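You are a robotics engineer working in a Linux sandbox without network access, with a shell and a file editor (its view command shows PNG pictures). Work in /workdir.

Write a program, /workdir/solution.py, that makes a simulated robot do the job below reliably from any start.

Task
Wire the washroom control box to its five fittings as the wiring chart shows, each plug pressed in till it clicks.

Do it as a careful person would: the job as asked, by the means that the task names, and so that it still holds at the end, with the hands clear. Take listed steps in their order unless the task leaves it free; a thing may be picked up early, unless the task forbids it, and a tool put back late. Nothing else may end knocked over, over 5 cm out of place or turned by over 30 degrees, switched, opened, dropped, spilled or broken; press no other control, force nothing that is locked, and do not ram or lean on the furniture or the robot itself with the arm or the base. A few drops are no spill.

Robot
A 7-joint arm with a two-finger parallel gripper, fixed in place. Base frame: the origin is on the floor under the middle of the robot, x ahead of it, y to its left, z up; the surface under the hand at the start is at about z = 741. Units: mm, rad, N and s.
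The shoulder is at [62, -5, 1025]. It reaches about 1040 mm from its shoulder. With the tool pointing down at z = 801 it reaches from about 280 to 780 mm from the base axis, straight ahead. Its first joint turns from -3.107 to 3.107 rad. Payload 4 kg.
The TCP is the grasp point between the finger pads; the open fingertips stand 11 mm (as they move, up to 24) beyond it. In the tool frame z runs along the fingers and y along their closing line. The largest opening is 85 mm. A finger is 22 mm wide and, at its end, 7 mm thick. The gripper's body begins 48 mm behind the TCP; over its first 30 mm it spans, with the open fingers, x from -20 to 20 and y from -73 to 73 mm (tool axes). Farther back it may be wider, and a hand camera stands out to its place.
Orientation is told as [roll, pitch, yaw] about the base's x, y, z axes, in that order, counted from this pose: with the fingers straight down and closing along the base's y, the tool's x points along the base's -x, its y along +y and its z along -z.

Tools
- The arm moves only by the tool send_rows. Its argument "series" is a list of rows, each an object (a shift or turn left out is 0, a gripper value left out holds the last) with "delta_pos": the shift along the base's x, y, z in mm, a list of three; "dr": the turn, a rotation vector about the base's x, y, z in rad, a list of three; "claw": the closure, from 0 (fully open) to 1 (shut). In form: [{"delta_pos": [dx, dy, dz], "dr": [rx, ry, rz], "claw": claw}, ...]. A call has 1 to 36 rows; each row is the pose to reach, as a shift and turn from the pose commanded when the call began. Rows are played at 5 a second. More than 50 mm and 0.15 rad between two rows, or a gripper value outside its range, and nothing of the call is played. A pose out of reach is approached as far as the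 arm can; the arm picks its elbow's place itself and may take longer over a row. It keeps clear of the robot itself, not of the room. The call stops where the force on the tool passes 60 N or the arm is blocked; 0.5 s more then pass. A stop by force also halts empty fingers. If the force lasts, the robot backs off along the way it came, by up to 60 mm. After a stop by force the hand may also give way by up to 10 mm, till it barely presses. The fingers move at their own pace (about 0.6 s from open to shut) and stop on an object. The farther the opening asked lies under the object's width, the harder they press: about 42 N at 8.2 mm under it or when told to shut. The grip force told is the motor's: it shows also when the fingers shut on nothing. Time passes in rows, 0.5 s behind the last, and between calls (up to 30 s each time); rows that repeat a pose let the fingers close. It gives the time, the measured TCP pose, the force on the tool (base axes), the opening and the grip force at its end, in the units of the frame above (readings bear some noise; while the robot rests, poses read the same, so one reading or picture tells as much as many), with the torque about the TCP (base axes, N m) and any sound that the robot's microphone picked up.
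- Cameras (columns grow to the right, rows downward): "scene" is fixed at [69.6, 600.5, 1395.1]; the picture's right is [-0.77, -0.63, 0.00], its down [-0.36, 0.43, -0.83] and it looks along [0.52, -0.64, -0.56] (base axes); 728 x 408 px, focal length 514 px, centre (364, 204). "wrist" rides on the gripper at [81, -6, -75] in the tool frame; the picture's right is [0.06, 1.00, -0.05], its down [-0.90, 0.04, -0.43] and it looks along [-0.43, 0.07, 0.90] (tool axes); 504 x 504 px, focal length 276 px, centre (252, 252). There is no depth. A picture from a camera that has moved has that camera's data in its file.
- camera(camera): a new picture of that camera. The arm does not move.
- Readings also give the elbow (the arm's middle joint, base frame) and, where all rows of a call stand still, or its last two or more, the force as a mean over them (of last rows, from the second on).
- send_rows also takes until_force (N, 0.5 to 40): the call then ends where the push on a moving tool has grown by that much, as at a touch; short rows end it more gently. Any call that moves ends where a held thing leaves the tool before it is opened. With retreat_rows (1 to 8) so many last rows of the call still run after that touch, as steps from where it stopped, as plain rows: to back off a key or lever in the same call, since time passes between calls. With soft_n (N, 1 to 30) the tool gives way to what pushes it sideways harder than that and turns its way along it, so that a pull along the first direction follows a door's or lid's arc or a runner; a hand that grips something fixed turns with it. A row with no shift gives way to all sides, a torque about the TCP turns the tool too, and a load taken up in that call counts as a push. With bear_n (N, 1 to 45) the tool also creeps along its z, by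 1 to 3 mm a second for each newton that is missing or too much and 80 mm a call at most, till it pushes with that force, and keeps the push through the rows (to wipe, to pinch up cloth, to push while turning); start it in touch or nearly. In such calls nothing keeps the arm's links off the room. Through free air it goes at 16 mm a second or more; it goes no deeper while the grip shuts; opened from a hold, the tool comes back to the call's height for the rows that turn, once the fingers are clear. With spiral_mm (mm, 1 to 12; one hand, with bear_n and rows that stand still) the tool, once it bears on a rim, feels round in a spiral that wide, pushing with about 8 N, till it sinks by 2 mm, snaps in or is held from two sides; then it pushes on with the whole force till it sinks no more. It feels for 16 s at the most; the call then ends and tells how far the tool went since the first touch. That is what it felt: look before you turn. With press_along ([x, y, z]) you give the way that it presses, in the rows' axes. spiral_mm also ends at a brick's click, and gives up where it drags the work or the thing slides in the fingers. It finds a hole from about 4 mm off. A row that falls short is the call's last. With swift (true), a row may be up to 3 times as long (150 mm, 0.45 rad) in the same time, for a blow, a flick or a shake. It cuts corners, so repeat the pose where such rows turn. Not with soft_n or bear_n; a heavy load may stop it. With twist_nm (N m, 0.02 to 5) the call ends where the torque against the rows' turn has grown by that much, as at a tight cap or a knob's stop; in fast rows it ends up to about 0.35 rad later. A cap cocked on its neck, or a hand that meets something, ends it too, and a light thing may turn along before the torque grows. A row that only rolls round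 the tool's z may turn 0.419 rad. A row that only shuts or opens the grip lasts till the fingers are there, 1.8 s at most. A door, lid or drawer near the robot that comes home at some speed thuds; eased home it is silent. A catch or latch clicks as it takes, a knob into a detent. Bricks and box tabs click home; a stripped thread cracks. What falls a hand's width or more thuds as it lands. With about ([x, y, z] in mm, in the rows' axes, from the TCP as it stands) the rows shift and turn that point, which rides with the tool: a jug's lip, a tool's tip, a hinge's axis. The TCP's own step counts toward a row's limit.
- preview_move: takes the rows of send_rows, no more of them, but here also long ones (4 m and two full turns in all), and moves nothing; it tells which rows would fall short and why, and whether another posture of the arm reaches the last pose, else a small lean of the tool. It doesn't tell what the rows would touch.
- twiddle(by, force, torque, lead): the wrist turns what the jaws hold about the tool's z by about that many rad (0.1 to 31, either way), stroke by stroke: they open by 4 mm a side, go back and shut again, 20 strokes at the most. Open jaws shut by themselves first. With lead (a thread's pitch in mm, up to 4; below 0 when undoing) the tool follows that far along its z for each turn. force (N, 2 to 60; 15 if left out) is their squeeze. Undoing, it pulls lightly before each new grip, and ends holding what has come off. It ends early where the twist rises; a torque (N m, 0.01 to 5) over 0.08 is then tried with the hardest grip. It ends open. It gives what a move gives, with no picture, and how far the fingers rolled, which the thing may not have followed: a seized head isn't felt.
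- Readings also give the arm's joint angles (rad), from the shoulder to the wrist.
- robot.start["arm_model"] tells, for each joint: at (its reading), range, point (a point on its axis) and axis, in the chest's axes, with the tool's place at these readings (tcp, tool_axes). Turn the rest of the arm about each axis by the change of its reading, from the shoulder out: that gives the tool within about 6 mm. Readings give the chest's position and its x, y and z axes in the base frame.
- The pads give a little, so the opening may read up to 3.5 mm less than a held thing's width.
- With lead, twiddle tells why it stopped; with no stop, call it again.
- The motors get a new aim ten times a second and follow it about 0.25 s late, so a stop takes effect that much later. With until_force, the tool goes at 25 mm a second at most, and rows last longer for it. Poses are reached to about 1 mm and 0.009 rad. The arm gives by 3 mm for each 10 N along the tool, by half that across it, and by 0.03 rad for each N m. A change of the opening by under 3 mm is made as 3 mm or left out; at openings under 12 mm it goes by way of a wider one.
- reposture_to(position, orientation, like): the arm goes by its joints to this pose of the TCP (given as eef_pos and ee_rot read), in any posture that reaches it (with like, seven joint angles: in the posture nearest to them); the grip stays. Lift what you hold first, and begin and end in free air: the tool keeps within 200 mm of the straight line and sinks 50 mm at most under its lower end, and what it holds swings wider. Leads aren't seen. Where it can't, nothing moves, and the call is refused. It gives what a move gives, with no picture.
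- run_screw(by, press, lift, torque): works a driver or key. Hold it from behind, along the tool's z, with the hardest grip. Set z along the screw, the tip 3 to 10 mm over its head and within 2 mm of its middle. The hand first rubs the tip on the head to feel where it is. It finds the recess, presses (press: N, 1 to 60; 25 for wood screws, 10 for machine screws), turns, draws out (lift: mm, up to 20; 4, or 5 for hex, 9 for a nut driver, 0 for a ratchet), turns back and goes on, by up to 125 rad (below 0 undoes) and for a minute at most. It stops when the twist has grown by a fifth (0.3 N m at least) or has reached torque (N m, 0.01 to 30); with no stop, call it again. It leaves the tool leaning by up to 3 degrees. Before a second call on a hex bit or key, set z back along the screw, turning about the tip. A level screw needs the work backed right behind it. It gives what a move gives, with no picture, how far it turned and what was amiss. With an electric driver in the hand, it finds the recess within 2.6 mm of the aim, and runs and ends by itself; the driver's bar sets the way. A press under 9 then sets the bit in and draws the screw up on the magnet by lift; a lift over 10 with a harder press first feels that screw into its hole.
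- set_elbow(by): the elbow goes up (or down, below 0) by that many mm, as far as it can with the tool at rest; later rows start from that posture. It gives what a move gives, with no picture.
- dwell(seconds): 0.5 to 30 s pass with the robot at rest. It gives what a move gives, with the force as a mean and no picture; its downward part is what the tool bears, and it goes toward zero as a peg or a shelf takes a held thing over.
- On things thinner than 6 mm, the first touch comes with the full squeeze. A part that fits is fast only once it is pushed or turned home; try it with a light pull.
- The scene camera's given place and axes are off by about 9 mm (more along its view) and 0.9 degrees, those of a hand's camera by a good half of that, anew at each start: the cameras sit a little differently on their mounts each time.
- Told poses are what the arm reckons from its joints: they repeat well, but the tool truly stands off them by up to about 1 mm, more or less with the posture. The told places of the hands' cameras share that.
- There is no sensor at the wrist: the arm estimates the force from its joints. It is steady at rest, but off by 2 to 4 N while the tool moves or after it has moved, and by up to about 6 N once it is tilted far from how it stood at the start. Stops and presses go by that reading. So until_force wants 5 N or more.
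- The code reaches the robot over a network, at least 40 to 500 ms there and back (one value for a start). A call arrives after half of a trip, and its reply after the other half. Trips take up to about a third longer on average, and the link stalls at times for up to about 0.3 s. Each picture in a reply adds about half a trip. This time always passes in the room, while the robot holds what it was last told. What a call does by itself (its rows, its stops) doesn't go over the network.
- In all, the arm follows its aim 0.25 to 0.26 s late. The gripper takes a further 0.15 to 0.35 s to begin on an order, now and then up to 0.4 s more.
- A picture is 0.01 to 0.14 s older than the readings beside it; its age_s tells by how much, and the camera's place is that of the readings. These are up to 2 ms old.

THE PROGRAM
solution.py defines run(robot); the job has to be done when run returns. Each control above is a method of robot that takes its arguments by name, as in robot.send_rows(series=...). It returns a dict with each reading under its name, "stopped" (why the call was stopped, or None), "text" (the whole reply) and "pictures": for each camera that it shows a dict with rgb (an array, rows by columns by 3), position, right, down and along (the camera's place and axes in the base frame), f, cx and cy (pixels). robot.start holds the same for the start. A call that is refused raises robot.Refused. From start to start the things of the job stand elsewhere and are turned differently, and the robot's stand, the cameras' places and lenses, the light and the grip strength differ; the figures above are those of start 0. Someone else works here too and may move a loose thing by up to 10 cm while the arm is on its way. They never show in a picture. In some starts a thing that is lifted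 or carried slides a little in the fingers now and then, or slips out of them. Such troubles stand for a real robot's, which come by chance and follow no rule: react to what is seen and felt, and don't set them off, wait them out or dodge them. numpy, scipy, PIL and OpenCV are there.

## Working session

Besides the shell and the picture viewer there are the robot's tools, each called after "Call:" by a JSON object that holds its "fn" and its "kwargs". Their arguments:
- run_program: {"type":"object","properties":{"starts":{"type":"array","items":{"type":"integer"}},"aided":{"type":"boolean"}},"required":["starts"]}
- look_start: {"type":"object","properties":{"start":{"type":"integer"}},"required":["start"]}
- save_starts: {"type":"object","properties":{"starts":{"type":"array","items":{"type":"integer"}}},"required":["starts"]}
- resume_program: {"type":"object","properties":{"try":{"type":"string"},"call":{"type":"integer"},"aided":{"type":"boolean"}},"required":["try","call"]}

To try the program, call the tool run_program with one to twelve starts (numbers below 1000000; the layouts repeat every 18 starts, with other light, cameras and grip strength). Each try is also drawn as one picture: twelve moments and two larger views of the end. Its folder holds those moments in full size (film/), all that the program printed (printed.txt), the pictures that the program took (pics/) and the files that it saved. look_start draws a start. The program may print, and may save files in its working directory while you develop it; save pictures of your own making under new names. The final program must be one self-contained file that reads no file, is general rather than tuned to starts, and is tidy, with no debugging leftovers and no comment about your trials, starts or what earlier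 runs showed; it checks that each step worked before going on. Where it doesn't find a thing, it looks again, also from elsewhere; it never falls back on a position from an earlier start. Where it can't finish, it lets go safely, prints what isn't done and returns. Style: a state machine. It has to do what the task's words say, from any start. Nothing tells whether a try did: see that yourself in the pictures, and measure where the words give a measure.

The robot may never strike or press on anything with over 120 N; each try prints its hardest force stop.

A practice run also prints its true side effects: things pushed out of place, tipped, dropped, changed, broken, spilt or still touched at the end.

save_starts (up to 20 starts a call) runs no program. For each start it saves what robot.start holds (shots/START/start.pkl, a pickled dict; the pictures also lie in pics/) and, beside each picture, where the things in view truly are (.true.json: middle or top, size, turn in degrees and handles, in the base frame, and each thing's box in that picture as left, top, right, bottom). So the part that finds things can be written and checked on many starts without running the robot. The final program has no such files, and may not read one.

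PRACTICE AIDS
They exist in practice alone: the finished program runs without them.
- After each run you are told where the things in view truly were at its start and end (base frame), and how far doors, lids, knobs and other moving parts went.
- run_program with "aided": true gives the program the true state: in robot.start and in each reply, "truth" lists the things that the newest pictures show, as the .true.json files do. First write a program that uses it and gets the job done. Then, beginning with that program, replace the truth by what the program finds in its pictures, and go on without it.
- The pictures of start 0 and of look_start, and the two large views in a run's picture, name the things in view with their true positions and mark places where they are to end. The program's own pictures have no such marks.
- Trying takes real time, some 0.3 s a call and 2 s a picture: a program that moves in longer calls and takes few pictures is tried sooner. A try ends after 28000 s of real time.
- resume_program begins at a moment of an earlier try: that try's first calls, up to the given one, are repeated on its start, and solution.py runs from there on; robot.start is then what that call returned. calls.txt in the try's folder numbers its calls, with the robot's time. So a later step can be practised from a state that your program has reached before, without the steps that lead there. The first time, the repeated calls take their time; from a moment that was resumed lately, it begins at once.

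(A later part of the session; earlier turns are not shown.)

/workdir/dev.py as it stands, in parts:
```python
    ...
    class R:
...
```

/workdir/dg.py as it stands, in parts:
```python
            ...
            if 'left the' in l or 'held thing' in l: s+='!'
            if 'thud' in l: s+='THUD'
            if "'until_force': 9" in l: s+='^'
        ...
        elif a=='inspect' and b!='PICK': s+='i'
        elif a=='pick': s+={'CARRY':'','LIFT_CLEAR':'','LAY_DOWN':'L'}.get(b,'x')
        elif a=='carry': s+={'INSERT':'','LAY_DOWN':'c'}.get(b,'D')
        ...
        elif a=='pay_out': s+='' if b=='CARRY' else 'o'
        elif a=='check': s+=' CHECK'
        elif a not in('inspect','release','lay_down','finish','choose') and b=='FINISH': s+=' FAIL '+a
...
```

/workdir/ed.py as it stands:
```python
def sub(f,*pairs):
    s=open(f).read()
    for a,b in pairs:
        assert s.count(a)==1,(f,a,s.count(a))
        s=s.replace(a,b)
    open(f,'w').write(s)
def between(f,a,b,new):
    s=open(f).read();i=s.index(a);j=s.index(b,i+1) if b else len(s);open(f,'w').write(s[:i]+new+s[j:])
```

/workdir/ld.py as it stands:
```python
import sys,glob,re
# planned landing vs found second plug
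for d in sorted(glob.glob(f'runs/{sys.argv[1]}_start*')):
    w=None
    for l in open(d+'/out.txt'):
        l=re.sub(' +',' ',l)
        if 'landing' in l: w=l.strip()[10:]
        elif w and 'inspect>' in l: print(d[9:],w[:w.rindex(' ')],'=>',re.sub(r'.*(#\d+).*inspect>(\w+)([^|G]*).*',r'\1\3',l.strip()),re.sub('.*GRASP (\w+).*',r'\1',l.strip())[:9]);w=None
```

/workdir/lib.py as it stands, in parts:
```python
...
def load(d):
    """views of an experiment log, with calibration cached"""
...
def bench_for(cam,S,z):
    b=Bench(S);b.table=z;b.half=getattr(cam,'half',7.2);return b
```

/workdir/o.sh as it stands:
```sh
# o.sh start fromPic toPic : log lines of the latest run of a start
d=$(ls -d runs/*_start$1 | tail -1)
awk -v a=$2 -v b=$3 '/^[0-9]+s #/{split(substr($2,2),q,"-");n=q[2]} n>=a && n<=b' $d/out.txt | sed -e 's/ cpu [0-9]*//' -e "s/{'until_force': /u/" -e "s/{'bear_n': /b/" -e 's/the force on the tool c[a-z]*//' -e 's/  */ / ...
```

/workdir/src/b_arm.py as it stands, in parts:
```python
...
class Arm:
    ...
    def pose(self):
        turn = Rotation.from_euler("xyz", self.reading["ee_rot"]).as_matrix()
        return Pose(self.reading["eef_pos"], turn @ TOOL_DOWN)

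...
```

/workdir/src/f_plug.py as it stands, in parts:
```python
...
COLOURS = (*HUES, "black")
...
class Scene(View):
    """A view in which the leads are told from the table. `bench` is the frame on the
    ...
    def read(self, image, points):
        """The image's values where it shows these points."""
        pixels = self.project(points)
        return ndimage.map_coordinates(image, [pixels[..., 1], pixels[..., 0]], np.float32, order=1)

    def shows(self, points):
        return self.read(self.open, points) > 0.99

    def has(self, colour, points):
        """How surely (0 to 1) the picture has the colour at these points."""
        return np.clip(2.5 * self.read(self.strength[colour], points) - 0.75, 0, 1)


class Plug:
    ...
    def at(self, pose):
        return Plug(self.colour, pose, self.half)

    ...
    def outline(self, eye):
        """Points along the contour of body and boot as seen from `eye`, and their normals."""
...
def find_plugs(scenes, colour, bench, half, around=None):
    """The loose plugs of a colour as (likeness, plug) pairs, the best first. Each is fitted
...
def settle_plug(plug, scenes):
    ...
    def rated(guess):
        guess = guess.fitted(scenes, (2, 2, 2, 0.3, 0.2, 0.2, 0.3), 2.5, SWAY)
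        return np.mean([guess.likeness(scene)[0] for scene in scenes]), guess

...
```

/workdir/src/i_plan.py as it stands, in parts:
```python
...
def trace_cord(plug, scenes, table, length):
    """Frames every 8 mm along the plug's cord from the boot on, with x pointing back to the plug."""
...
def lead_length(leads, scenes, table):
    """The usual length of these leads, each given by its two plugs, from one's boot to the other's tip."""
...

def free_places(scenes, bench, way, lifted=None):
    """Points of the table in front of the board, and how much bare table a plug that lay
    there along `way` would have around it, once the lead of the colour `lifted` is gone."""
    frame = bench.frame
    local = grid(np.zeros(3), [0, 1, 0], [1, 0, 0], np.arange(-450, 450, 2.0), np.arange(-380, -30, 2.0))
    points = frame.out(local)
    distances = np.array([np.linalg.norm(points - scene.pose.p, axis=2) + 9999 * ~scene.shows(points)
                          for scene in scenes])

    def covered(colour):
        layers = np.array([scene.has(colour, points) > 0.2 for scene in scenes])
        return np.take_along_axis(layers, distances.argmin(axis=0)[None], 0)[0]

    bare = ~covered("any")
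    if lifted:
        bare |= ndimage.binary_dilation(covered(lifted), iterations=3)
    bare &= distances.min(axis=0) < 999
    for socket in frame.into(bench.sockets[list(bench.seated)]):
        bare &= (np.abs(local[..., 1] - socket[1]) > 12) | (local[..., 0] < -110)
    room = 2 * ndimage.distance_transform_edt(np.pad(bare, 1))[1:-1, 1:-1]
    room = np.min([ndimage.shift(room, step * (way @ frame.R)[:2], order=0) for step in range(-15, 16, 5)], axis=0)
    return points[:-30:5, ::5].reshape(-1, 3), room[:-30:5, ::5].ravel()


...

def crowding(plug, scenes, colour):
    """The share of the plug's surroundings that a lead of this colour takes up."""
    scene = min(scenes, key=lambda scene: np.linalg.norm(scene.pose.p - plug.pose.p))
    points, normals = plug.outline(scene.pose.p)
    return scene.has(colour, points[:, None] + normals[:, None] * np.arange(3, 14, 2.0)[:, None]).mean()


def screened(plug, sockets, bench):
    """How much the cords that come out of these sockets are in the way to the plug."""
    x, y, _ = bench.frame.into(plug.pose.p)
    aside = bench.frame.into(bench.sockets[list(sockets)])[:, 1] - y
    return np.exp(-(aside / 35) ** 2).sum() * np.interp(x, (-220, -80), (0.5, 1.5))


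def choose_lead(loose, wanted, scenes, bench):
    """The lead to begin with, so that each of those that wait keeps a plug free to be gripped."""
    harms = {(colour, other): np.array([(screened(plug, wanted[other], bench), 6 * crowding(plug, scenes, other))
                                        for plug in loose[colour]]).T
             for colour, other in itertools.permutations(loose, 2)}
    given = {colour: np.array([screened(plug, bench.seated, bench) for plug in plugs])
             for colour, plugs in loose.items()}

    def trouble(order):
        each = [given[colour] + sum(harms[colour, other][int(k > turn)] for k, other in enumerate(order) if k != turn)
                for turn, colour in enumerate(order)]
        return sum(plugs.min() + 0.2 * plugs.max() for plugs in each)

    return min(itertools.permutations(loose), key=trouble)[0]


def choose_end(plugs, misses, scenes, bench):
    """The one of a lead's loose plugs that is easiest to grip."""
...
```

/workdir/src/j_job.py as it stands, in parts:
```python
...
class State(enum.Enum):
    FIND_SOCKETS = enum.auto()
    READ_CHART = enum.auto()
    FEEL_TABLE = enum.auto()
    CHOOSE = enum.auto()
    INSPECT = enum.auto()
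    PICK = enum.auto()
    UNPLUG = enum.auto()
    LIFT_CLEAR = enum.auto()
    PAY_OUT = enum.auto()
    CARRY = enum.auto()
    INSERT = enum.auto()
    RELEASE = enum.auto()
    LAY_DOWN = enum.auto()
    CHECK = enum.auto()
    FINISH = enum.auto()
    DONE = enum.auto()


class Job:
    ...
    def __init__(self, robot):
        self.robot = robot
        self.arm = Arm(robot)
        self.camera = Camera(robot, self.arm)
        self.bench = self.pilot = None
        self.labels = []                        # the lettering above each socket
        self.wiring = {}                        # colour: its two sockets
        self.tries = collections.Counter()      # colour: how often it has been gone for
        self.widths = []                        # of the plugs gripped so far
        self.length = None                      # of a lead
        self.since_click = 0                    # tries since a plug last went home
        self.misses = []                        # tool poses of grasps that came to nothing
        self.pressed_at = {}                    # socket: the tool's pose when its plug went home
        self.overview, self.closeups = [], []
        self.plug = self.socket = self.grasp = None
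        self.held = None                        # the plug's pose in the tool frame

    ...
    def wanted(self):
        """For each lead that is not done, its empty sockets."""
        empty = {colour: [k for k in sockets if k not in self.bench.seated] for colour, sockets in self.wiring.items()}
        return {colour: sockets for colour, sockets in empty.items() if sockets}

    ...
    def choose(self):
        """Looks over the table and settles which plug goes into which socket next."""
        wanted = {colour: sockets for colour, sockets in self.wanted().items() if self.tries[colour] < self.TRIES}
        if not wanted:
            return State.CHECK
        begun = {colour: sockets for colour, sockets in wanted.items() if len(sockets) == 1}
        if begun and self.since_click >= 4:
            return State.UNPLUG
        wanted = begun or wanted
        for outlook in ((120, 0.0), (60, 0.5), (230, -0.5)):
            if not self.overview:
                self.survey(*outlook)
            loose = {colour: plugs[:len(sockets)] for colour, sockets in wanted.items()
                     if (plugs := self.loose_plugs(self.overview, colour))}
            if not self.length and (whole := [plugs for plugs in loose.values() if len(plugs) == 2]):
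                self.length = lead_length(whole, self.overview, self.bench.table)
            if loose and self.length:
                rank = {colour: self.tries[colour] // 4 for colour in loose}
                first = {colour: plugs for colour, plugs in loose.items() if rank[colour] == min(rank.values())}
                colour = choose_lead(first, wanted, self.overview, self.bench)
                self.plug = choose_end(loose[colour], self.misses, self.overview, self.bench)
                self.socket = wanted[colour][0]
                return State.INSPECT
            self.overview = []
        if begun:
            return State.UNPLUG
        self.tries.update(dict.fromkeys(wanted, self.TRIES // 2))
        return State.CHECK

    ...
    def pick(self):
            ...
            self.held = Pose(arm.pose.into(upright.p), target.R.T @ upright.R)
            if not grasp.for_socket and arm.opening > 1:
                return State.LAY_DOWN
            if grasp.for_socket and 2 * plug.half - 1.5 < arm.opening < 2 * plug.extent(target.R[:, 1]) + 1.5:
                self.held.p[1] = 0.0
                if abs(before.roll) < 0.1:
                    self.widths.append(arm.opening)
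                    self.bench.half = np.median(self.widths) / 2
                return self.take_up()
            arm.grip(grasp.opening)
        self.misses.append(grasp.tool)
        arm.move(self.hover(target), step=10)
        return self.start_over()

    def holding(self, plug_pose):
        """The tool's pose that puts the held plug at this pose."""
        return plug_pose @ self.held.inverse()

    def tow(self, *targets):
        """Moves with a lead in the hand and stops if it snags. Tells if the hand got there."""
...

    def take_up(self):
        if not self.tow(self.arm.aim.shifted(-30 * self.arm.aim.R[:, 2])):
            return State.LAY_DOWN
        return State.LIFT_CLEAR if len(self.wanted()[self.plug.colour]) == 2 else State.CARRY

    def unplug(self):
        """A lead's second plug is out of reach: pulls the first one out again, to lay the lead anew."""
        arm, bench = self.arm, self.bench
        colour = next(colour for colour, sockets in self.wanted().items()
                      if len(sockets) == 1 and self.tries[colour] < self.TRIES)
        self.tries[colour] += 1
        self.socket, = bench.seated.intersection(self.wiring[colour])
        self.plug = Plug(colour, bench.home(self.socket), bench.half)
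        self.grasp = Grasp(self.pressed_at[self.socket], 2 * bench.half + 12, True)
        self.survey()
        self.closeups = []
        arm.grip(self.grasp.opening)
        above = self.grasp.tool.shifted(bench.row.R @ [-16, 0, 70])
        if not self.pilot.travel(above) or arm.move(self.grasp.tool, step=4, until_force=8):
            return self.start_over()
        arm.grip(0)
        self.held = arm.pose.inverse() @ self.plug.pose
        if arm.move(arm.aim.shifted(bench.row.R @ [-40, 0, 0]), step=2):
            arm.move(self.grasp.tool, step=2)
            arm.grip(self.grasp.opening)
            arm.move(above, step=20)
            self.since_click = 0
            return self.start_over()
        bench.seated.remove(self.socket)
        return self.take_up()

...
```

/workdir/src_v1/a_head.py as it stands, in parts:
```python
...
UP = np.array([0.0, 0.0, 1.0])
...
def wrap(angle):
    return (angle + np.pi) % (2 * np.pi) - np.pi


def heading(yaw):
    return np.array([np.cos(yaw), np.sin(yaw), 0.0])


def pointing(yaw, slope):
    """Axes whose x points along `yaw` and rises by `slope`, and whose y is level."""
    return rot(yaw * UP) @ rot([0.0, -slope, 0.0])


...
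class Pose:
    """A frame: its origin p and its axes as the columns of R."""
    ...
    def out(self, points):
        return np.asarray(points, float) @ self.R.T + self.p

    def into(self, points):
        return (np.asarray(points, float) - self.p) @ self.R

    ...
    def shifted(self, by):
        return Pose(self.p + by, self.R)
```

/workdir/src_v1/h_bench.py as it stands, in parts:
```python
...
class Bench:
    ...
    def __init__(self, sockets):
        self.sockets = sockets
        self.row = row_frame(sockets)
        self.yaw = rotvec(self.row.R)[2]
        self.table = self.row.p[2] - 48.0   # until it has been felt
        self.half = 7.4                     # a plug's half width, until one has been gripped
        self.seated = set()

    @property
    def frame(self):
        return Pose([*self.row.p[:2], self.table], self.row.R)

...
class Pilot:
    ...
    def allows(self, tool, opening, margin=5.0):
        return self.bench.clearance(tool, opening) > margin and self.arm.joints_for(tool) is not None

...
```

```bash
cd /workdir && python3 - <<'E'
from ed import *
sub('src/f_plug.py',("2.5, SWAY)","2.5, sway=1.0)"))
f='src/i_plan.py'
sub(f,('''    distances = np.array([np.linalg.norm(points - scene.pose.p, axis=2) + 9999 * ~scene.shows(points)
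                          for scene in scenes])

    def covered(colour):
        layers = np.array([scene.has(colour, points) > 0.2 for scene in scenes])
        return np.take_along_axis(layers, distances.argmin(axis=0)[None], 0)[0]

    bare = ~covered("any")
    if lifted:
        bare |= ndimage.binary_dilation(covered(lifted), iterations=3)
    bare &= distances.min(axis=0) < 999
''','''    bare = cover(scenes, "any", points) < 0.2
    if lifted:
        bare |= ndimage.binary_dilation(cover(scenes, lifted, points) > 0.2, iterations=3)
'''),
('def free_places','''def cover(scenes, colour, points):
    """How surely each point has the colour in the nearest scene that shows it; NaN where none does."""
    distances = [np.linalg.norm(points - scene.pose.p, axis=-1) + 9999 * ~scene.shows(points) for scene in scenes]
    layers = np.array([np.where(scene.shows(points), scene.has(colour, points), np.nan) for scene in scenes])
    return np.take_along_axis(layers, np.argmin(distances, axis=0)[None], 0)[0]


def free_places'''))
between(f,'def crowding','def screened','''def burdens(plug, scenes, bench):
    """For each colour, how much its lead hinders gripping and lifting the plug: by lying
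    close to its body, or across its cord, the worse the nearer to the boot."""
    edge, normals = plug.outline(plug.pose.p + 300 * UP)
    around = edge[:, None] + normals[:, None] * np.arange(4, 15, 2.0)[:, None]
    frames = trace_cord(plug, scenes, bench.table, int(bench.length) - 20)
    spine = np.vstack([plug.pose.out(np.outer(np.arange(12, -24, -2), [1, 0, 0])),
                       *(frame.out(np.outer([6, 4, 2, 0], [1, 0, 0])) for frame in frames)])
    hidden = cover(scenes, plug.colour, spine) < 0.5
    harm = np.interp(2 * np.arange(len(spine)), (70, 120), (2.5, 1.0))
    return {colour: 6 * np.nan_to_num(cover(scenes, colour, around)).mean()
            + np.max(harm * hidden * (cover(scenes, colour, spine) > 0.9)) for colour in COLOURS}


''')
between(f,'def choose_lead',None,'''def choose_plug(loose, wanted, misses, scenes, bench):
    """The plug to go on with: the easiest one of the lead that comes first in that order of
    the leads in which they are least in each other's way."""
    burden = {plug: burdens(plug, scenes, bench) for plugs in loose.values() for plug in plugs}
    screen = {plug: {colour: screened(plug, wanted[colour], bench) for colour in loose} for plug in burden}
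    given = {plug: screened(plug, bench.seated, bench) + 0.2 * abs(wrap(plug.yaw - bench.yaw))
             + np.interp(bench.frame.into(plug.pose.p)[0], (-70, -30), (0, 0.5))
             + sum(np.linalg.norm(miss.p - plug.pose.p) < 45 for miss in misses) for plug in burden}

    def cost(plug, wired=()):
        return given[plug] + sum((screen if colour in wired else burden)[plug][colour] for colour in COLOURS)

    def trouble(order):
        costs = [[cost(plug, order[:turn]) for plug in loose[colour]] for turn, colour in enumerate(order)]
        return sum(min(ends) + 0.2 * max(ends) for ends in costs)

    return min(loose[min(itertools.permutations(loose), key=trouble)[0]], key=cost)
''')
sub('src/h_bench.py',('''        self.seated = set()
''','''        self.length = None                  # of a lead, once it has been measured
        self.seated = set()
'''))
f='src/j_job.py'
s=open(f).read().replace('''        self.length = None                      # of a lead
''','').replace('self.length','self.bench.length');open(f,'w').write(s)
sub(f,('''                colour = choose_lead(first, wanted, self.overview, self.bench)
                self.plug = choose_end(loose[colour], self.misses, self.overview, self.bench)
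                self.socket = wanted[colour][0]
''','''                self.plug = choose_plug(first, wanted, self.misses, self.overview, self.bench)
                self.socket = wanted[self.plug.colour][0]
'''))
between(f,'    def take_up','    def unplug','''    def take_up(self):
        """Lifts the plug forward and nose up, so that a cord that lay across its boot slides off."""
        arm, bench = self.arm, self.bench
        now = self.plug.at(arm.aim @ self.held)
        course = [arm.aim.shifted(-30 * arm.aim.R[:, 2])]
        if max(burdens(self.plug, self.closeups, bench).values()) > 1.5:
            x, y, _ = bench.frame.into(now.pose.p + 50 * heading(now.yaw))
            ahead = bench.frame.out([min(x, -70), y, 0]) - now.pose.p
            tilted = (self.holding(Pose(now.pose.p + ahead + height * UP, pointing(now.yaw, slope)))
                      for height, slope in ((100, 0.9), (85, 0.7), (70, 0.5)))
            course = [arm.aim.shifted(8 * UP), arm.aim.shifted(0.7 * ahead + 25 * UP),
                      *itertools.islice((tool for tool in tilted if self.pilot.allows(tool, 15, 10)), 1)]
            NOTE('shed', len(course))
        if not self.tow(*course):
            return State.LAY_DOWN
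        return State.LIFT_CLEAR if len(self.wanted()[self.plug.colour]) == 2 else State.CARRY

''')
sub(f,('''        bench.seated.remove(self.socket)
        return self.take_up()''','''        bench.seated.remove(self.socket)
        return State.LIFT_CLEAR'''),('return self.take_up()','return State.TAKE_UP'),('''    UNPLUG =''','''    TAKE_UP = enum.auto()
    UNPLUG ='''))
sub('dg.py',("'LIFT_CLEAR':'','LAY","'TAKE_UP':'','LAY"),("        elif a=='check'","        elif a=='take_up': s+='t' if b=='LAY_DOWN' else ''\n        elif a=='check'"),("            if 'thud'","            if ': shed' in l: s+='~'\n            if 'thud'"))
E
cat > t17.py <<'E'
from lib import *
import time
for d in sorted(glob.glob('runs/013*'))+['runs/012_start5']:
    cam,V,S,z=load(d);b=bench_for(cam,S,z)
    sc=[Scene(v,b.frame) for v in V if v.tag=='feel_table']
    loose={c:sorted([p for _,p in find_plugs(sc,c,b.frame,b.half)[:2]],key=lambda p:-p.pose.p[1]) for c in COLOURS}
    b.length=lead_length(loose.values(),sc,z)
    W=dict(red=[3,0],green=[4,2],black=[5,1],blue=[6,9],yellow=[7,8])
    t=time.time();c=choose_plug(loose,W,[],sc,b)
    print(d[9:],round(b.length),c.colour,round(time.time()-t,1),' '.join(f'{c[:3]}{i}<'+','.join(f'{k[:3]}{v:.1f}' for k,v in B.items() if v>.5) for c in loose for i,p in enumerate(loose[c]) if max((B:=burdens(p,sc,b)).values())>.5))
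E
python3 t17.py
```

```text
start1 454 yellow 0.3 red1<red0.5 gre0<yel2.5 gre1<yel1.6 bla0<red1.0,bla1.1 bla1<red1.0,bla0.5
start10 460 red 0.3 bla0<yel1.0,bla0.6 bla1<yel1.0
start13 464 yellow 0.3 gre1<yel1.0 blu0<red1.0 blu1<red3.2 bla0<yel1.0 bla1<yel2.4
start14 456 black 0.3 red0<blu1.8 red1<blu1.0 yel0<gre1.0 yel1<gre1.3 gre1<yel1.1,bla0.7 blu1<red1.0
start2 459 yellow 0.3 yel0<bla1.0 bla0<yel1.0 bla1<yel2.5
start3 457 black 0.3 red0<bla2.5 red1<bla2.5 yel0<bla0.8 blu0<red1.0 blu1<red1.0 bla0<red2.2 bla1<yel0.9
start7 457 yellow 0.3 red0<red0.7 gre0<bla1.4 blu0<red2.2,blu0.8 blu1<red1.6
start9 455 red 0.3 red1<blu1.0 gre0<gre1.8 gre1<gre1.6 blu0<red1.0 blu1<red1.0
start5 455 blue 0.3 yel0<gre1.0 yel1<gre1.1 bla0<red1.0 bla1<red1.0
```

```bash
cd /workdir && cat src/*.py dev.py > solution.py && python3 -c "import solution"
```

```text
(no output)
```

Call:
{"fn": "run_program", "kwargs": {"starts": [19,21,23,25,26,31,32,35], "aided": true}}

```text
start 19: the program ran to its end; ended at 1119 s after 415 calls; force stops 0; side effects: none; picture: runs/017_start19/film.png
truly, at the start (base frame, mm): red lead middle [461.0, 127.0, 748.0]; red plug middle [558.0, 193.0, 752.0], turned -79.0 degrees; red plug middle [577.0, 116.0, 752.0], turned -47.0 degrees; green lead middle [484.0, -177.0, 747.0]; green plug middle [594.0, -208.0, 752.0], turned -115.0 degrees; green plug middle [560.0, -271.0, 752.0], turned -109.0 degrees; black lead middle [557.0, 96.0, 747.0]; black plug middle [680.0, 104.0, 752.0], turned -99.0 degrees; black plug middle [655.0, 83.0, 752.0], turned -85.0 degrees; blue lead middle [503.0, 369.0, 747.0]; blue plug middle [566.0, 439.0, 752.0], turned -79.0 degrees; blue plug middle [661.0, 327.0, 752.0], turned -105.0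 degrees; yellow lead middle [489.0, -177.0, 752.0]; yellow plug middle [561.0, -85.0, 752.0], turned -55.0 degrees; yellow plug middle [625.0, -159.0, 752.0], turned -66.0 degrees
truly, at the end (base frame, mm): red lead middle [623.0, 253.0, 770.0]; red plug middle [702.0, 94.0, 790.0], turned -95.0 degrees; red plug middle [728.0, 379.0, 790.0], turned 85.0 degrees; green lead middle [614.0, 121.0, 768.0]; green plug middle [699.0, 60.0, 790.0], turned -95.0 degrees; green plug middle [710.0, 181.0, 790.0], turned -94.0 degrees; black lead middle [609.0, 161.0, 762.0]; black plug middle [719.0, 280.0, 790.0], turned -94.0 degrees; black plug middle [696.0, 26.0, 789.0], turned -97.0 degrees; blue lead middle [578.0, -105.0, 769.0]; blue plug middle [693.0, -9.0, 790.0], turned -95.0 degrees; blue plug middle [673.0, -231.0, 790.0], turned -95.0 degrees; yellow lead middle [572.0, -91.0, 764.0]; yellow plug middle [690.0, -43.0, 790.0], turned -95.0 degrees; yellow plug middle [682.0, -129.0, 789.0], turned -95.0 degrees

start 21: the program ran to its end; ended at 1429 s after 460 calls; force stops 0; side effects: none; picture: runs/017_start21/film.png
truly, at the start (base frame, mm): red lead middle [518.0, 277.0, 741.0]; red plug middle [653.0, 309.0, 745.0], turned -90.0 degrees; red plug middle [614.0, 234.0, 745.0], turned -93.0 degrees; green lead middle [512.0, -206.0, 740.0]; green plug middle [612.0, -142.0, 745.0], turned -80.0 degrees; green plug middle [627.0, -198.0, 745.0], turned -63.0 degrees; black lead middle [556.0, 113.0, 741.0]; black plug middle [588.0, 300.0, 749.0], turned 7.0 degrees; black plug middle [681.0, -20.0, 745.0], turned -124.0 degrees; blue lead middle [457.0, 385.0, 741.0]; blue plug middle [534.0, 512.0, 745.0], turned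 -48.0 degrees; blue plug middle [553.0, 404.0, 745.0], turned -49.0 degrees; yellow lead middle [531.0, -41.0, 740.0]; yellow plug middle [641.0, -18.0, 745.0], turned -99.0 degrees; yellow plug middle [651.0, -74.0, 745.0], turned -81.0 degrees
truly, at the end (base frame, mm): red lead middle [587.0, 283.0, 764.0]; red plug middle [691.0, 162.0, 785.0], turned 94.0 degrees; red plug middle [669.0, 441.0, 785.0], turned -85.0 degrees; green lead middle [586.0, 159.0, 783.0]; green plug middle [694.0, 125.0, 785.0], turned -89.0 degrees; green plug middle [685.0, 243.0, 785.0], turned -85.0 degrees; black lead middle [588.0, 209.0, 755.0]; black plug middle [677.0, 341.0, 785.0], turned -84.0 degrees; black plug middle [697.0, 88.0, 785.0], turned -86.0 degrees; blue lead middle [601.0, -71.0, 756.0]; blue plug middle [699.0, 50.0, 785.0], turned -85.0 degrees; blue plug middle [717.0, -170.0, 785.0], turned -86.0 degrees; yellow lead middle [600.0, -51.0, 758.0]; yellow plug middle [703.0, 13.0, 785.0], turned -86.0 degrees; yellow plug middle [709.0, -67.0, 785.0], turned -85.0 degrees

start 23: the program ran to its end; ended at 1171 s after 431 calls; force stops 0; side effects: none; picture: runs/017_start23/film.png
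truly, at the start (base frame, mm): red lead middle [552.0, 157.0, 748.0]; red plug middle [666.0, 233.0, 752.0], turned -62.0 degrees; red plug middle [654.0, 154.0, 752.0], turned -60.0 degrees; green lead middle [531.0, -201.0, 749.0]; green plug middle [598.0, -181.0, 752.0], turned -115.0 degrees; green plug middle [681.0, -259.0, 752.0], turned -108.0 degrees; black lead middle [490.0, 89.0, 747.0]; black plug middle [608.0, 100.0, 752.0], turned -101.0 degrees; black plug middle [597.0, 37.0, 752.0], turned -100.0 degrees; blue lead middle [523.0, 389.0, 747.0]; blue plug middle [644.0, 410.0, 752.0], turned -97.0 degrees; blue plug middle [627.0, 362.0, 752.0], turned -79.0 degrees; yellow lead middle [497.0, -98.0, 747.0]; yellow plug middle [570.0, -5.0, 752.0], turned -63.0 degrees; yellow plug middle [616.0, -72.0, 752.0], turned -50.0 degrees
truly, at the end (base frame, mm): red lead middle [593.0, 252.0, 762.0]; red plug middle [679.0, 394.0, 791.0], turned -85.0 degrees; red plug middle [695.0, 111.0, 791.0], turned -88.0 degrees; green lead middle [607.0, 114.0, 770.0]; green plug middle [699.0, 75.0, 791.0], turned -86.0 degrees; green plug middle [691.0, 195.0, 791.0], turned -86.0 degrees; black lead middle [595.0, 163.0, 766.0]; black plug middle [701.0, 40.0, 791.0], turned 93.0 degrees; black plug middle [685.0, 294.0, 791.0], turned 94.0 degrees; blue lead middle [616.0, -138.0, 773.0]; blue plug middle [718.0, -218.0, 791.0], turned 93.0 degrees; blue plug middle [703.0, 4.0, 791.0], turned -85.0 degrees; yellow lead middle [613.0, -60.0, 771.0]; yellow plug middle [711.0, -115.0, 791.0], turned -87.0 degrees; yellow plug middle [706.0, -32.0, 791.0], turned -86.0 degrees

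start 25: the program ran to its end; ended at 1258 s after 426 calls; force stops 0; side effects: none; picture: runs/017_start25/film.png
truly, at the start (base frame, mm): red lead middle [506.0, 322.0, 741.0]; red plug middle [586.0, 275.0, 745.0], turned -156.0 degrees; red plug middle [612.0, 240.0, 745.0], turned -114.0 degrees; green lead middle [467.0, -238.0, 741.0]; green plug middle [534.0, -251.0, 745.0], turned -121.0 degrees; green plug middle [613.0, -255.0, 745.0], turned -87.0 degrees; black lead middle [535.0, 103.0, 740.0]; black plug middle [598.0, 118.0, 745.0], turned -102.0 degrees; black plug middle [671.0, 145.0, 745.0], turned -80.0 degrees; blue lead middle [435.0, 402.0, 741.0]; blue plug middle [538.0, 329.0, 745.0], turned -127.0 degrees; blue plug middle [503.0, 329.0, 745.0], turned -125.0 degrees; yellow lead middle [497.0, -144.0, 740.0]; yellow plug middle [613.0, -123.0, 745.0], turned -100.0 degrees; yellow plug middle [606.0, -185.0, 745.0], turned -87.0 degrees
truly, at the end (base frame, mm): red lead middle [602.0, 256.0, 764.0]; red plug middle [684.0, 99.0, 786.0], turned -95.0 degrees; red plug middle [709.0, 378.0, 786.0], turned 85.0 degrees; green lead middle [580.0, 110.0, 781.0]; green plug middle [680.0, 62.0, 786.0], turned 7.0 degrees; green plug middle [691.0, 180.0, 785.0], turned -94.0 degrees; black lead middle [590.0, 160.0, 757.0]; black plug middle [700.0, 279.0, 786.0], turned -95.0 degrees; black plug middle [678.0, 25.0, 786.0], turned -95.0 degrees; blue lead middle [560.0, -103.0, 757.0]; blue plug middle [675.0, -12.0, 786.0], turned -95.0 degrees; blue plug middle [655.0, -232.0, 786.0], turned -95.0 degrees; yellow lead middle [576.0, -78.0, 760.0]; yellow plug middle [664.0, -129.0, 786.0], turned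 -96.0 degrees; yellow plug middle [671.0, -50.0, 785.0], turned -95.0 degrees

start 26: the program ran to its end; ended at 1161 s after 416 calls; force stops 0; side effects: none; picture: runs/017_start26/film.png
truly, at the start (base frame, mm): red lead middle [452.0, 293.0, 752.0]; red plug middle [537.0, 242.0, 754.0], turned -140.0 degrees; red plug middle [525.0, 201.0, 754.0], turned -127.0 degrees; green lead middle [543.0, -365.0, 749.0]; green plug middle [661.0, -309.0, 754.0], turned -89.0 degrees; green plug middle [654.0, -386.0, 754.0], turned -68.0 degrees; black lead middle [511.0, -2.0, 749.0]; black plug middle [584.0, 60.0, 754.0], turned -50.0 degrees; black plug middle [656.0, 3.0, 754.0], turned -88.0 degrees; blue lead middle [515.0, 398.0, 749.0]; blue plug middle [641.0, 405.0, 754.0], turned -57.0 degrees; blue plug middle [595.0, 363.0, 754.0], turned -63.0 degrees; yellow lead middle [528.0, -125.0, 749.0]; yellow plug middle [633.0, -28.0, 754.0], turned -61.0 degrees; yellow plug middle [647.0, -153.0, 754.0], turned -86.0 degrees
truly, at the end (base frame, mm): red lead middle [575.0, 235.0, 766.0]; red plug middle [653.0, 377.0, 796.0], turned -85.0 degrees; red plug middle [677.0, 102.0, 795.0], turned -86.0 degrees; green lead middle [564.0, 122.0, 790.0]; green plug middle [680.0, 63.0, 796.0], turned -85.0 degrees; green plug middle [670.0, 179.0, 796.0], turned 129.0 degrees; black lead middle [579.0, 125.0, 766.0]; black plug middle [684.0, 24.0, 796.0], turned 95.0 degrees; black plug middle [662.0, 278.0, 796.0], turned -85.0 degrees; blue lead middle [595.0, -153.0, 772.0]; blue plug middle [706.0, -234.0, 795.0], turned 97.0 degrees; blue plug middle [687.0, -15.0, 796.0], turned -85.0 degrees; yellow lead middle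 [598.0, -113.0, 772.0]; yellow plug middle [697.0, -131.0, 796.0], turned -85.0 degrees; yellow plug middle [690.0, -54.0, 796.0], turned -85.0 degrees

start 31: the program ran to its end; ended at 1385 s after 456 calls; force stops 0; side effects: none; picture: runs/017_start31/film.png
truly, at the start (base frame, mm): red lead middle [519.0, 281.0, 751.0]; red plug middle [637.0, 244.0, 751.0], turned -123.0 degrees; red plug middle [603.0, 190.0, 751.0], turned -123.0 degrees; green lead middle [517.0, -238.0, 746.0]; green plug middle [633.0, -165.0, 751.0], turned -77.0 degrees; green plug middle [627.0, -271.0, 751.0], turned -89.0 degrees; black lead middle [481.0, 18.0, 748.0]; black plug middle [573.0, 96.0, 751.0], turned -43.0 degrees; black plug middle [599.0, 25.0, 752.0], turned -76.0 degrees; blue lead middle [430.0, 316.0, 746.0]; blue plug middle [527.0, 386.0, 751.0], turned -70.0 degrees; blue plug middle [549.0, 326.0, 751.0], turned -70.0 degrees; yellow lead middle [509.0, -52.0, 746.0]; yellow plug middle [645.0, -30.0, 751.0], turned -97.0 degrees; yellow plug middle [604.0, -106.0, 751.0], turned -98.0 degrees
truly, at the end (base frame, mm): red lead middle [594.0, 250.0, 771.0]; red plug middle [698.0, 396.0, 792.0], turned -91.0 degrees; red plug middle [691.0, 117.0, 792.0], turned -92.0 degrees; green lead middle [580.0, 126.0, 780.0]; green plug middle [690.0, 79.0, 793.0], turned 89.0 degrees; green plug middle [693.0, 197.0, 792.0], turned -91.0 degrees; black lead middle [594.0, 162.0, 774.0]; black plug middle [689.0, 41.0, 792.0], turned 88.0 degrees; black plug middle [695.0, 296.0, 792.0], turned -91.0 degrees; blue lead middle [581.0, -122.0, 775.0]; blue plug middle [683.0, -217.0, 792.0], turned 89.0 degrees; blue plug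 middle [688.0, 3.0, 792.0], turned -91.0 degrees; yellow lead middle [589.0, -81.0, 769.0]; yellow plug middle [685.0, -114.0, 793.0], turned -91.0 degrees; yellow plug middle [687.0, -35.0, 792.0], turned -91.0 degrees

start 32: the program ran to its end; ended at 1173 s after 434 calls; force stops 0; side effects: none; picture: runs/017_start32/film.png
truly, at the start (base frame, mm): red lead middle [451.0, 188.0, 749.0]; red plug middle [481.0, 155.0, 754.0], turned -172.0 degrees; red plug middle [574.0, 145.0, 751.0], turned -127.0 degrees; green lead middle [444.0, -261.0, 748.0]; green plug middle [538.0, -217.0, 751.0], turned -63.0 degrees; green plug middle [562.0, -244.0, 751.0], turned -71.0 degrees; black lead middle [482.0, -50.0, 746.0]; black plug middle [614.0, -14.0, 751.0], turned -89.0 degrees; black plug middle [569.0, -70.0, 751.0], turned -50.0 degrees; blue lead middle [474.0, 306.0, 747.0]; blue plug middle [577.0, 316.0, 751.0], turned -115.0 degrees; blue plug middle [590.0, 233.0, 751.0], turned -108.0 degrees; yellow lead middle [492.0, -218.0, 746.0]; yellow plug middle [617.0, -151.0, 751.0], turned -69.0 degrees; yellow plug middle [593.0, -280.0, 751.0], turned -118.0 degrees
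truly, at the end (base frame, mm): red lead middle [581.0, 179.0, 761.0]; red plug middle [663.0, 319.0, 790.0], turned -88.0 degrees; red plug middle [670.0, 36.0, 790.0], turned -89.0 degrees; green lead middle [559.0, 68.0, 764.0]; green plug middle [667.0, 120.0, 790.0], turned -88.0 degrees; green plug middle [671.0, 0.0, 790.0], turned -89.0 degrees; black lead middle [571.0, 77.0, 765.0]; black plug middle [672.0, -35.0, 790.0], turned 91.0 degrees; black plug middle [665.0, 219.0, 790.0], turned -88.0 degrees; blue lead middle [569.0, -179.0, 767.0]; blue plug middle [679.0, -293.0, 790.0], turned 91.0 degrees; blue plug middle [673.0, -71.0, 790.0], turned 92.0 degrees; yellow lead middle [572.0, -169.0, 763.0]; yellow plug middle [674.0, -107.0, 790.0], turned -89.0 degrees; yellow plug middle [676.0, -190.0, 790.0], turned -89.0 degrees

start 35: the program ran to its end; ended at 1229 s after 462 calls; force stops 0; side effects: none; picture: runs/017_start35/film.png
truly, at the start (base frame, mm): red lead middle [441.0, 214.0, 750.0]; red plug middle [568.0, 277.0, 755.0], turned -73.0 degrees; red plug middle [528.0, 213.0, 755.0], turned -55.0 degrees; green lead middle [483.0, -258.0, 750.0]; green plug middle [540.0, -185.0, 755.0], turned -71.0 degrees; green plug middle [619.0, -210.0, 755.0], turned -54.0 degrees; black lead middle [506.0, 64.0, 755.0]; black plug middle [601.0, 69.0, 755.0], turned -120.0 degrees; black plug middle [620.0, -23.0, 755.0], turned -117.0 degrees; blue lead middle [463.0, 364.0, 750.0]; blue plug middle [556.0, 398.0, 755.0], turned -90.0 degrees; blue plug middle [595.0, 330.0, 755.0], turned -90.0 degrees; yellow lead middle [474.0, -63.0, 750.0]; yellow plug middle [507.0, 74.0, 755.0], turned -38.0 degrees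; yellow plug middle [616.0, -57.0, 755.0], turned -62.0 degrees
truly, at the end (base frame, mm): red lead middle [584.0, 318.0, 782.0]; red plug middle [677.0, 169.0, 795.0], turned -89.0 degrees; red plug middle [659.0, 448.0, 795.0], turned 97.0 degrees; green lead middle [564.0, 191.0, 771.0]; green plug middle [674.0, 251.0, 795.0], turned -86.0 degrees; green plug middle [682.0, 132.0, 794.0], turned -86.0 degrees; black lead middle [578.0, 215.0, 769.0]; black plug middle [667.0, 350.0, 794.0], turned -86.0 degrees; black plug middle [684.0, 95.0, 794.0], turned -86.0 degrees; blue lead middle [588.0, -53.0, 766.0]; blue plug middle [687.0, 59.0, 794.0], turned -86.0 degrees; blue plug middle [702.0, -162.0, 794.0], turned -86.0 degrees; yellow lead middle [604.0, -43.0, 773.0]; yellow plug middle [695.0, -59.0, 794.0], turned -86.0 degrees; yellow plug middle [689.0, 23.0, 794.0], turned -86.0 degrees
```

```bash
cd /workdir; python3 dg.py 017; cat runs/017_*/printed.txt; python3 ld.py 017 2>/dev/null | awk '{print}' | grep -v 'slope 0.0'; grep -h 'in hand' runs/017_*/out.txt | awk '{printf "%s ",$4}'; echo; for s in 19 21 23 25 26 31 32 35; do echo -n "$s: "; grep 'carry>INSERT' runs/017_start$s/out.txt | sed -E 's/.*true-est \[ *([^ ]+) .*slope (.*)/\1,\2/' | tr '\n' ' '; echo; done
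```

```text
017_start19 1119s  yel7#17:Hsp+sp+ bla5#31:Hsp+ bla1#40:s+ red3#49:Hsp+ red0#58:s+ gre4#67:Hsp+s+ blu6#85:Hs+ blu9#94:s+ CHECK
017_start21 1429s  bla5#17:HsssJHsp+s+ yel7#36:Hsp+sp+ red3#54:~Hs+sp+ gre4#72:Hsp+sp+ blu6#90:Hsp+ blu9#99:sp+ CHECK
017_start23 1171s  blu6#17:Hsp+ blu9#22:sp+ red3#31:Hs+ red0#40:sp+ bla5#49:Hsss+s+ gre4#67:Hs+s+ yel7#85:Hsp+sp+ CHECK
017_start25 1258s  bla5#17:Hs+sp+ red3#31:Hssp+ red0#40:s+ gre4#49:Hs+sssp+ yel7#67:Hs+s+ blu6#85:Hsp+ blu9#94:s+ CHECK
017_start26 1161s  yel7#17:Hsp+ yel8#22:s+ bla5#31:Hs+s+ blu6#49:Hs+ blu9#58:sp+ red3#67:Hsp+ red0#76:s+ gre4#85:Hs+ gre2#94:s+ CHECK
017_start31 1385s  yel7#17:Hs+ yel8#22:s+ bla5#31:Hsp+s+ red3#49:~Hs+ red0#58:sp+ gre4#67:Hsp+xLsp+ blu6#97:Hsp+ blu9#106:s+ CHECK
017_start32 1173s  red3#17:Hs+sp+ bla5#31:Hs+sp+ gre4#49:Hsp+s+ yel7#67:Hsp+ yel8#76:sp+ blu6#85:LHs+ blu9#98:s+ CHECK
017_start35 1229s  yel7#17:Hsp+ yel8#22:Lsp+ bla5#35:Hsp+s+ red3#53:~rrHrrrsp+ red0#62:sp+ gre4#71:Hs+s+ blu6#89:L^Hs+ blu9#102:s+ CHECK
start19 5 [-130. 200. 0.] 39.0 => #44 [-143.4 171.2 7.5] yaw 48 slope -2.2 roll 0  True
start19 3 [-140. 320. 0.] 39.0 => #62 [-162.6 277.4 9.5] yaw 36 slope 3.3 roll 30  True
start21 1 [-130. -40. 0.] -66.0 => #22 [-102.8 250.2 8.4] yaw 12 slope -5.5 roll 0  True
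start21 6 [-130. -290. 0.] -66.0 => #103 [-130.8 -257.2 8. ] yaw -48 slope -2.1 roll 0  True
start23 6 [-100. -380. 0.] -41.0 => #26 [-113.7 -350.5 7.7] yaw -56 slope -2.8 roll 0  True
start25 8 [-130. -110. 0.] 39.0 => #80 [-156.3 -103.2 8. ] yaw 85 slope -2.0 roll 0  True
start31 7 [-140. -190. 0.] -46.0 => #26 [-161.3 -184.7 8.1] yaw -95 slope 3.9 roll 0  True
start32 2 [-180. -30. 0.] -69.0 => #62 [-183.6 -4.9 7.6] yaw -58 slope -2.3 roll 0  True
start32 7 [-130. -190. 0.] -69.0 => #80 [-144.3 -171.9 7.5] yaw -53 slope -1.8 roll 0  True
start35 7 [-130. -190. 0.] -40.0 => #26 [-160.1 -187.3 7.8] yaw -45 slope 1.9 roll 0  False
start35 6 [-130. -290. 0.] -40.0 => #106 [-136.8 -260.2 7.7] yaw -50 slope -1.7 roll 0  True
0.4 0.3 0.0 0.3 0.6 -0.6 0.3 -0.0 -0.5 0.2 0.9 0.4 0.6 -0.0 0.2 -0.4 -0.1 -0.1 -0.4 -1.0 -1.5 -0.2 -0.1 0.2 -0.3 0.8 -0.2 -0.5 -0.3 -0.8 -0.1 -0.2 -0.8 -2.5 0.0 0.3 -0.5 -0.0 0.2 -0.0 -0.8 0.6 -0.2 -0.0 -0.0 -0.5 0.1 0.8 1.2 -0.0 0.9 0.3 -0.2 -0.1 0.2 0.3 0.3 0.4 0.2 -0.3 -0.0 0.9 -0.7 -0.3 -0.1 0.6 -0.0 -0.6 0.3 -0.5 -0.0 -0.8 -0.8 -2.1 -0.9 -0.4 0.2 -0.2 -0.5 -1.2 -0.9 
19: 0.1,8 -0.4,2 -0.2,6 -0.3,4 -1.2,2 0.3,3 -0.4,2 -1.3,2 -0.7,2 -1.1,2 
21: -4.7,12 -1.7,7 0.1,2 -0.1,5 -0.6,2 0.4,2 -1.7,2 -0.8,4 -2.2,0 -0.8,5 -1.,4 
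23: -0.4,5 -0.3,5 0.,6 -1.9,2 -2.3,8 -1.1,2 0.2,4 -1.5,2 -1.1,4 -1.6,2 
25: -1.6,2 -1.,3 0.3,-5 -1.3,2 -0.6,5 -1.3,2 -1.2,2 -1.3,4 -1.6,1 -0.4,1 
26: -3.2,4 -2.,2 -0.7,2 -1.2,2 -1.3,2 -2.2,6 -1.4,6 -0.6,2 -1.1,2 -0.2,2 
31: -0.6,2 -1.7,-2 -1.4,5 -1.6,2 -0.9,2 -1.3,2 -1.4,2 -2.1,2 -0.7,2 -0.7,2 
32: -0.8,1 -1.,1 0.9,4 -0.5,2 -0.8,7 -1.2,4 -0.2,2 0.2,6 0.1,4 0.1,2 
35: -0.5,2 -1.4,2 -0.1,2 -1.,2 -0.5,2 -0.1,2 0.5,2 -0.9,2 -0.,2 -0.6,4 
```

View /workdir/runs/017_start21/film.png

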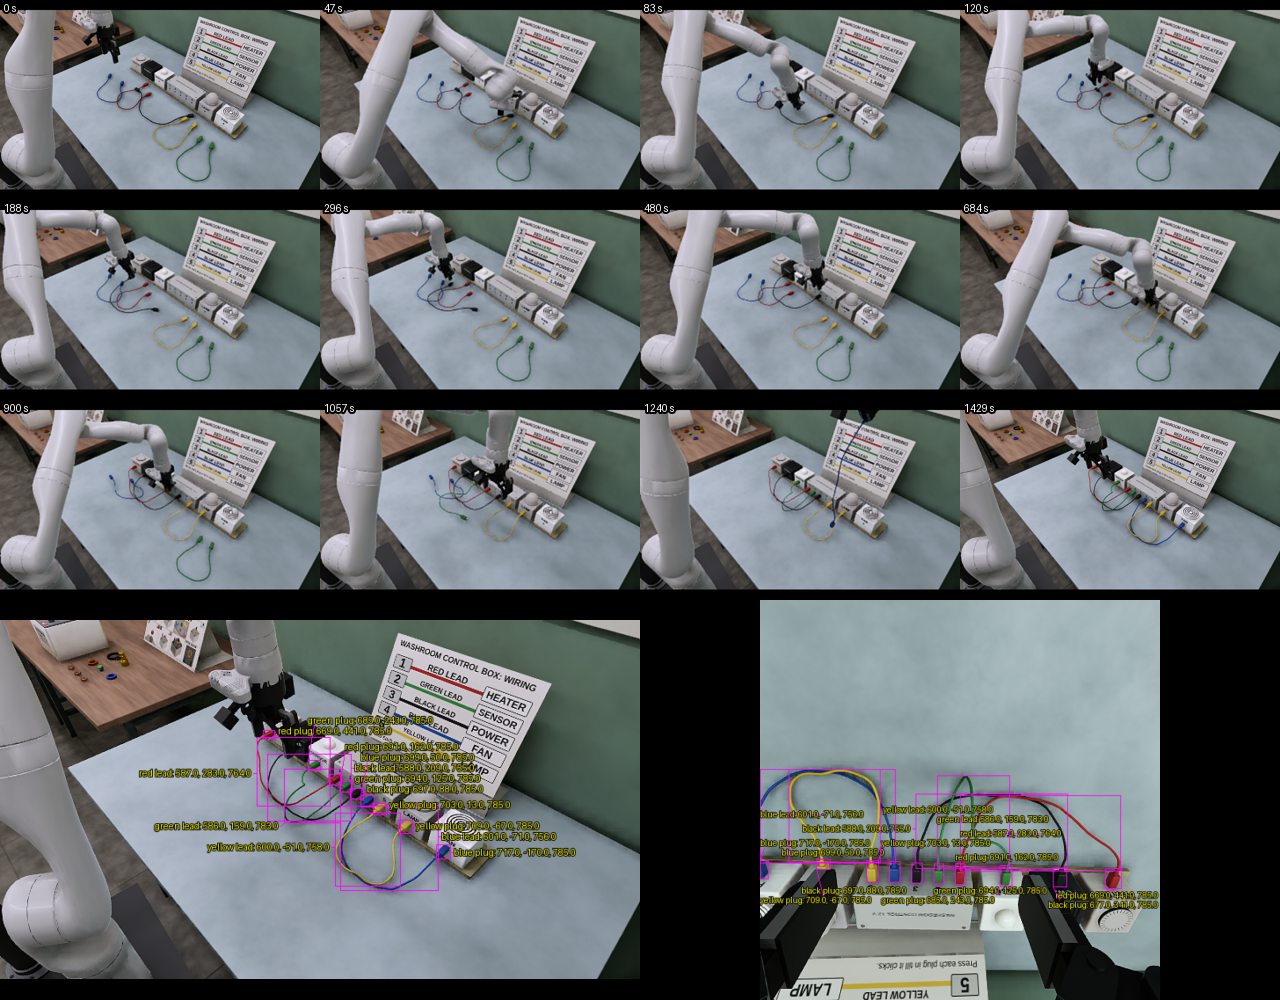

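```bash
cd /workdir && python3 - <<'E'
import re,glob
for d in sorted(glob.glob('runs/017*')):
    for l in open(d+'/out.txt'):
        l=re.sub(' +',' ',l.strip())
        if 'inspect>PICK' in l: a=l;H=''
        if 'lift_clear>' in l: H='H'
        if 'in hand' in l: ih=l[10:]
        m=re.search(r'carry>INSERT.*(\[.*\]).*slope (\S+)',l)
        if m and abs(int(m[2])-2)>2:
            q=re.search(r'(#\d+).*\[\S+ \S+ (\S+) ?\] yaw (\S+) slope (\S+) roll (\S+) .*slope (\S+) GRASP.*at (.*) turn',a)
            print(d[-2:],H,q.groups() if q else a,'->',m[1],int(m[2])-2,ih)
E
grep -B2 -A1 refused runs/017_start35/out.txt | cut -c1-150; sh o.sh 21 22 22 130
```

```text
19 H 102s #17-20 cpu 1 inspect>PICK [ -67. -225.2 7.8] yaw 24 slope -1.8 roll 0 | true-est [-1.3 -0.5 -0.1] yaw 24.0 slope -1 GRASP True open 25 at [-1. 0. -2.4] lean 0.22 turn 0.0 -> [ 0.1 -0.3 -0.3] 6 0.4 [ 0.1 -0.2 0.4] 1.0
19 H ('#35', '7.8', '5', '0.0', '-9', '0', '[-1. 0.4 -2.4] lean 0.25') -> [-0.2 0. -0.7] 4 0.0 [ 0.6 -0.5 0.1] 1.0
21 H ('#17', '9.6', '95', '-6.4', '-12', '0', '[ 3. 0.5 -2.4] lean 0.14') -> [-4.7 0.5 1.4] 10 0.9 [ 0.1 -0.1 0.9] 0.9
21 H ('#22', '8.4', '12', '-5.5', '0', '-5', '[-1. 0. -2.4] lean 0.16') -> [-1.7 -0.7 0.1] 5 0.4 [ 0.1 -0. 0.4] 0.92
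21 H 510s #40-43 cpu 1 inspect>PICK [ -72.3 -192.6 8.4] yaw 9 slope 0.0 roll 10 | true-est [-0.2 -0.6 0.3] yaw 9.0 slope 0 GRASP True open 27 at [-1. -0.4 -2.5] lean 0.25 turn 0.0 -> [-0.1 0.2 0.1] 3 -0.0 [ 0.3 0.6 -0. ] 1.0
21 H ('#94', '7.6', '84', '0.0', '0', '0', '[-1. -0. -2.4] lean 0.25') -> [-0.8 0.5 0.5] 3 -1.0 [ 0. 0.7 -1. ] 0.95
23 H ('#17', '7.4', '11', '0.0', '0', '0', '[-1. 0. -2.4] lean 0.25') -> [-0.4 -0.1 0.3] 3 -0.2 [ 0.4 0.6 -0. ] 0.94
23  ('#26', '7.7', '-56', '-2.8', '0', '0', '[-1. -0. -2.4] lean 0.20') -> [-0.3 -0. 0.5] 3 -0.1 [ 0. 0.3 -0.1] 0.98
23 H ('#35', '8.6', '29', '-2.9', '-11', '-2', '[-1. 0.5 -2.4] lean 0.20') -> [ 0. 0.4 -0.8] 4 0.2 [0. 0.2 0.2] 1.0
23 H ('#53', '8.6', '-75', '7.8', '0', '11', '[-1. 0. -2.4] lean 0.39') -> [-2.3 -0.2 1. ] 6 0.8 [0.2 0.1 0.7] 0.92
25 H ('#35', '10.2', '-62', '7.2', '-15', '0', '[-1. 0.7 -2.4] lean 0.38') -> [ 0.3 -0.4 -0.1] -7 -2.5 [-0.3 -1. -2.4] 0.85
25 H 558s #53-56 cpu 1 inspect>PICK [ -54. -319.8 7.6] yaw 3 slope 0.0 roll 0 | true-est [-0.2 0.3 0.9] yaw 3.0 slope 0 GRASP True open 25 at [-1. -0. -2.4] lean 0.25 turn 0.0 -> [-0.6 1. 0.7] 3 0.3 [0.1 0.1 0.3] 0.92
26  ('#62', '7.9', '-77', '0.0', '0', '0', '[-1. -0. -2.5] lean 0.25') -> [-2.2 0. -0.8] 4 0.1 [-0.1 0.1 0. ] 0.98
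26 H ('#71', '7.8', '-67', '0.0', '0', '0', '[-1. -0. -2.5] lean 0.25') -> [-1.4 0. -0.5] 4 0.8 [0.2 0. 0.8] 1.0
31  ('#26', '8.1', '-95', '3.9', '0', '0', '[-1. 0. -2.4] lean 0.32') -> [-1.7 0.2 0.5] -4 -0.2 [-0.1 0.2 -0.2] 1.0
31 H ('#35', '8.3', '18', '0.0', '-8', '0', '[-1. 0.3 -2.5] lean 0.25') -> [-1.4 -0.3 -0.3] 3 -0.1 [-0.1 0. -0.1] 0.91
32 H ('#53', '7.2', '27', '0.0', '0', '0', '[-1. -0. 1.2] lean 0.25') -> [-0.8 0.8 -0.3] 5 0.6 [-0.1 0.8 0.4] 0.87
32  ('#80', '7.5', '-53', '-1.8', '0', '0', '[-1. -0. -2.4] lean 0.22') -> [0.2 0.2 0. ] 4 0.3 [-0.3 0.4 0.1] 0.95
     : shed 3
561s #61-61 cpu 0 take_up>LIFT_CLEAR 
     . refused it found no way there; nothing moved
     . refused it found no way there; nothing moved
581s #61-61 cpu 0 lift_clear>PAY_OUT 
     : landing 3 [-120.  340.    0.] 48.0 455.98245160100925
     . refused it found no way there; nothing moved
604s #61-61 cpu 1 pay_out>CARRY 
     . refused it found no way there; nothing moved
     . refused it found no way there; nothing moved
     : in hand -0.4 [ 0.1  0.2 -0.3] 0.99
188s #21-22 carry>INSERT | true-est [-4.7 0.5 1.4] yaw 5.0 slope 12
 . u7} t 195.6 F [-0.8 0.5 -1.1] open 15.2  row 11: [4.4 1.2 0.2]
 . b28} t 204.2 F [ 0.3 0.4 -0.2] open 15.2  row 3: it sank and bears again, [ 9.9 -0.3 -5. ]
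 . u7} t 214.8 F [-0.7 -0.3 -0.7] open 15.2  row 11: [ 5. 1. -0.6]
 . b28} t 229.2 F [ 0.2 -0.1 -1. ] open 15.2  row 3: it sank and bears again, [ 8.7 -0.3 -4.6]
 . u7} t 239.7 F [-0.5 1.1 -1.7] open 15.2  row 11: [ 4.2 -0.4 -0.7]
 . b28} t 248.4 F [-1.2 1.1 -0.2] open 15.2  row 3: it sank and bears again, [ 9.7 -0.1 -6.1]
256s #22-22 insert>LAY_DOWN 
267s #22-22 lay_down>INSPECT black->1 [-100.6 249.6 9.5] yaw 4 slope -0.4 roll 0
```

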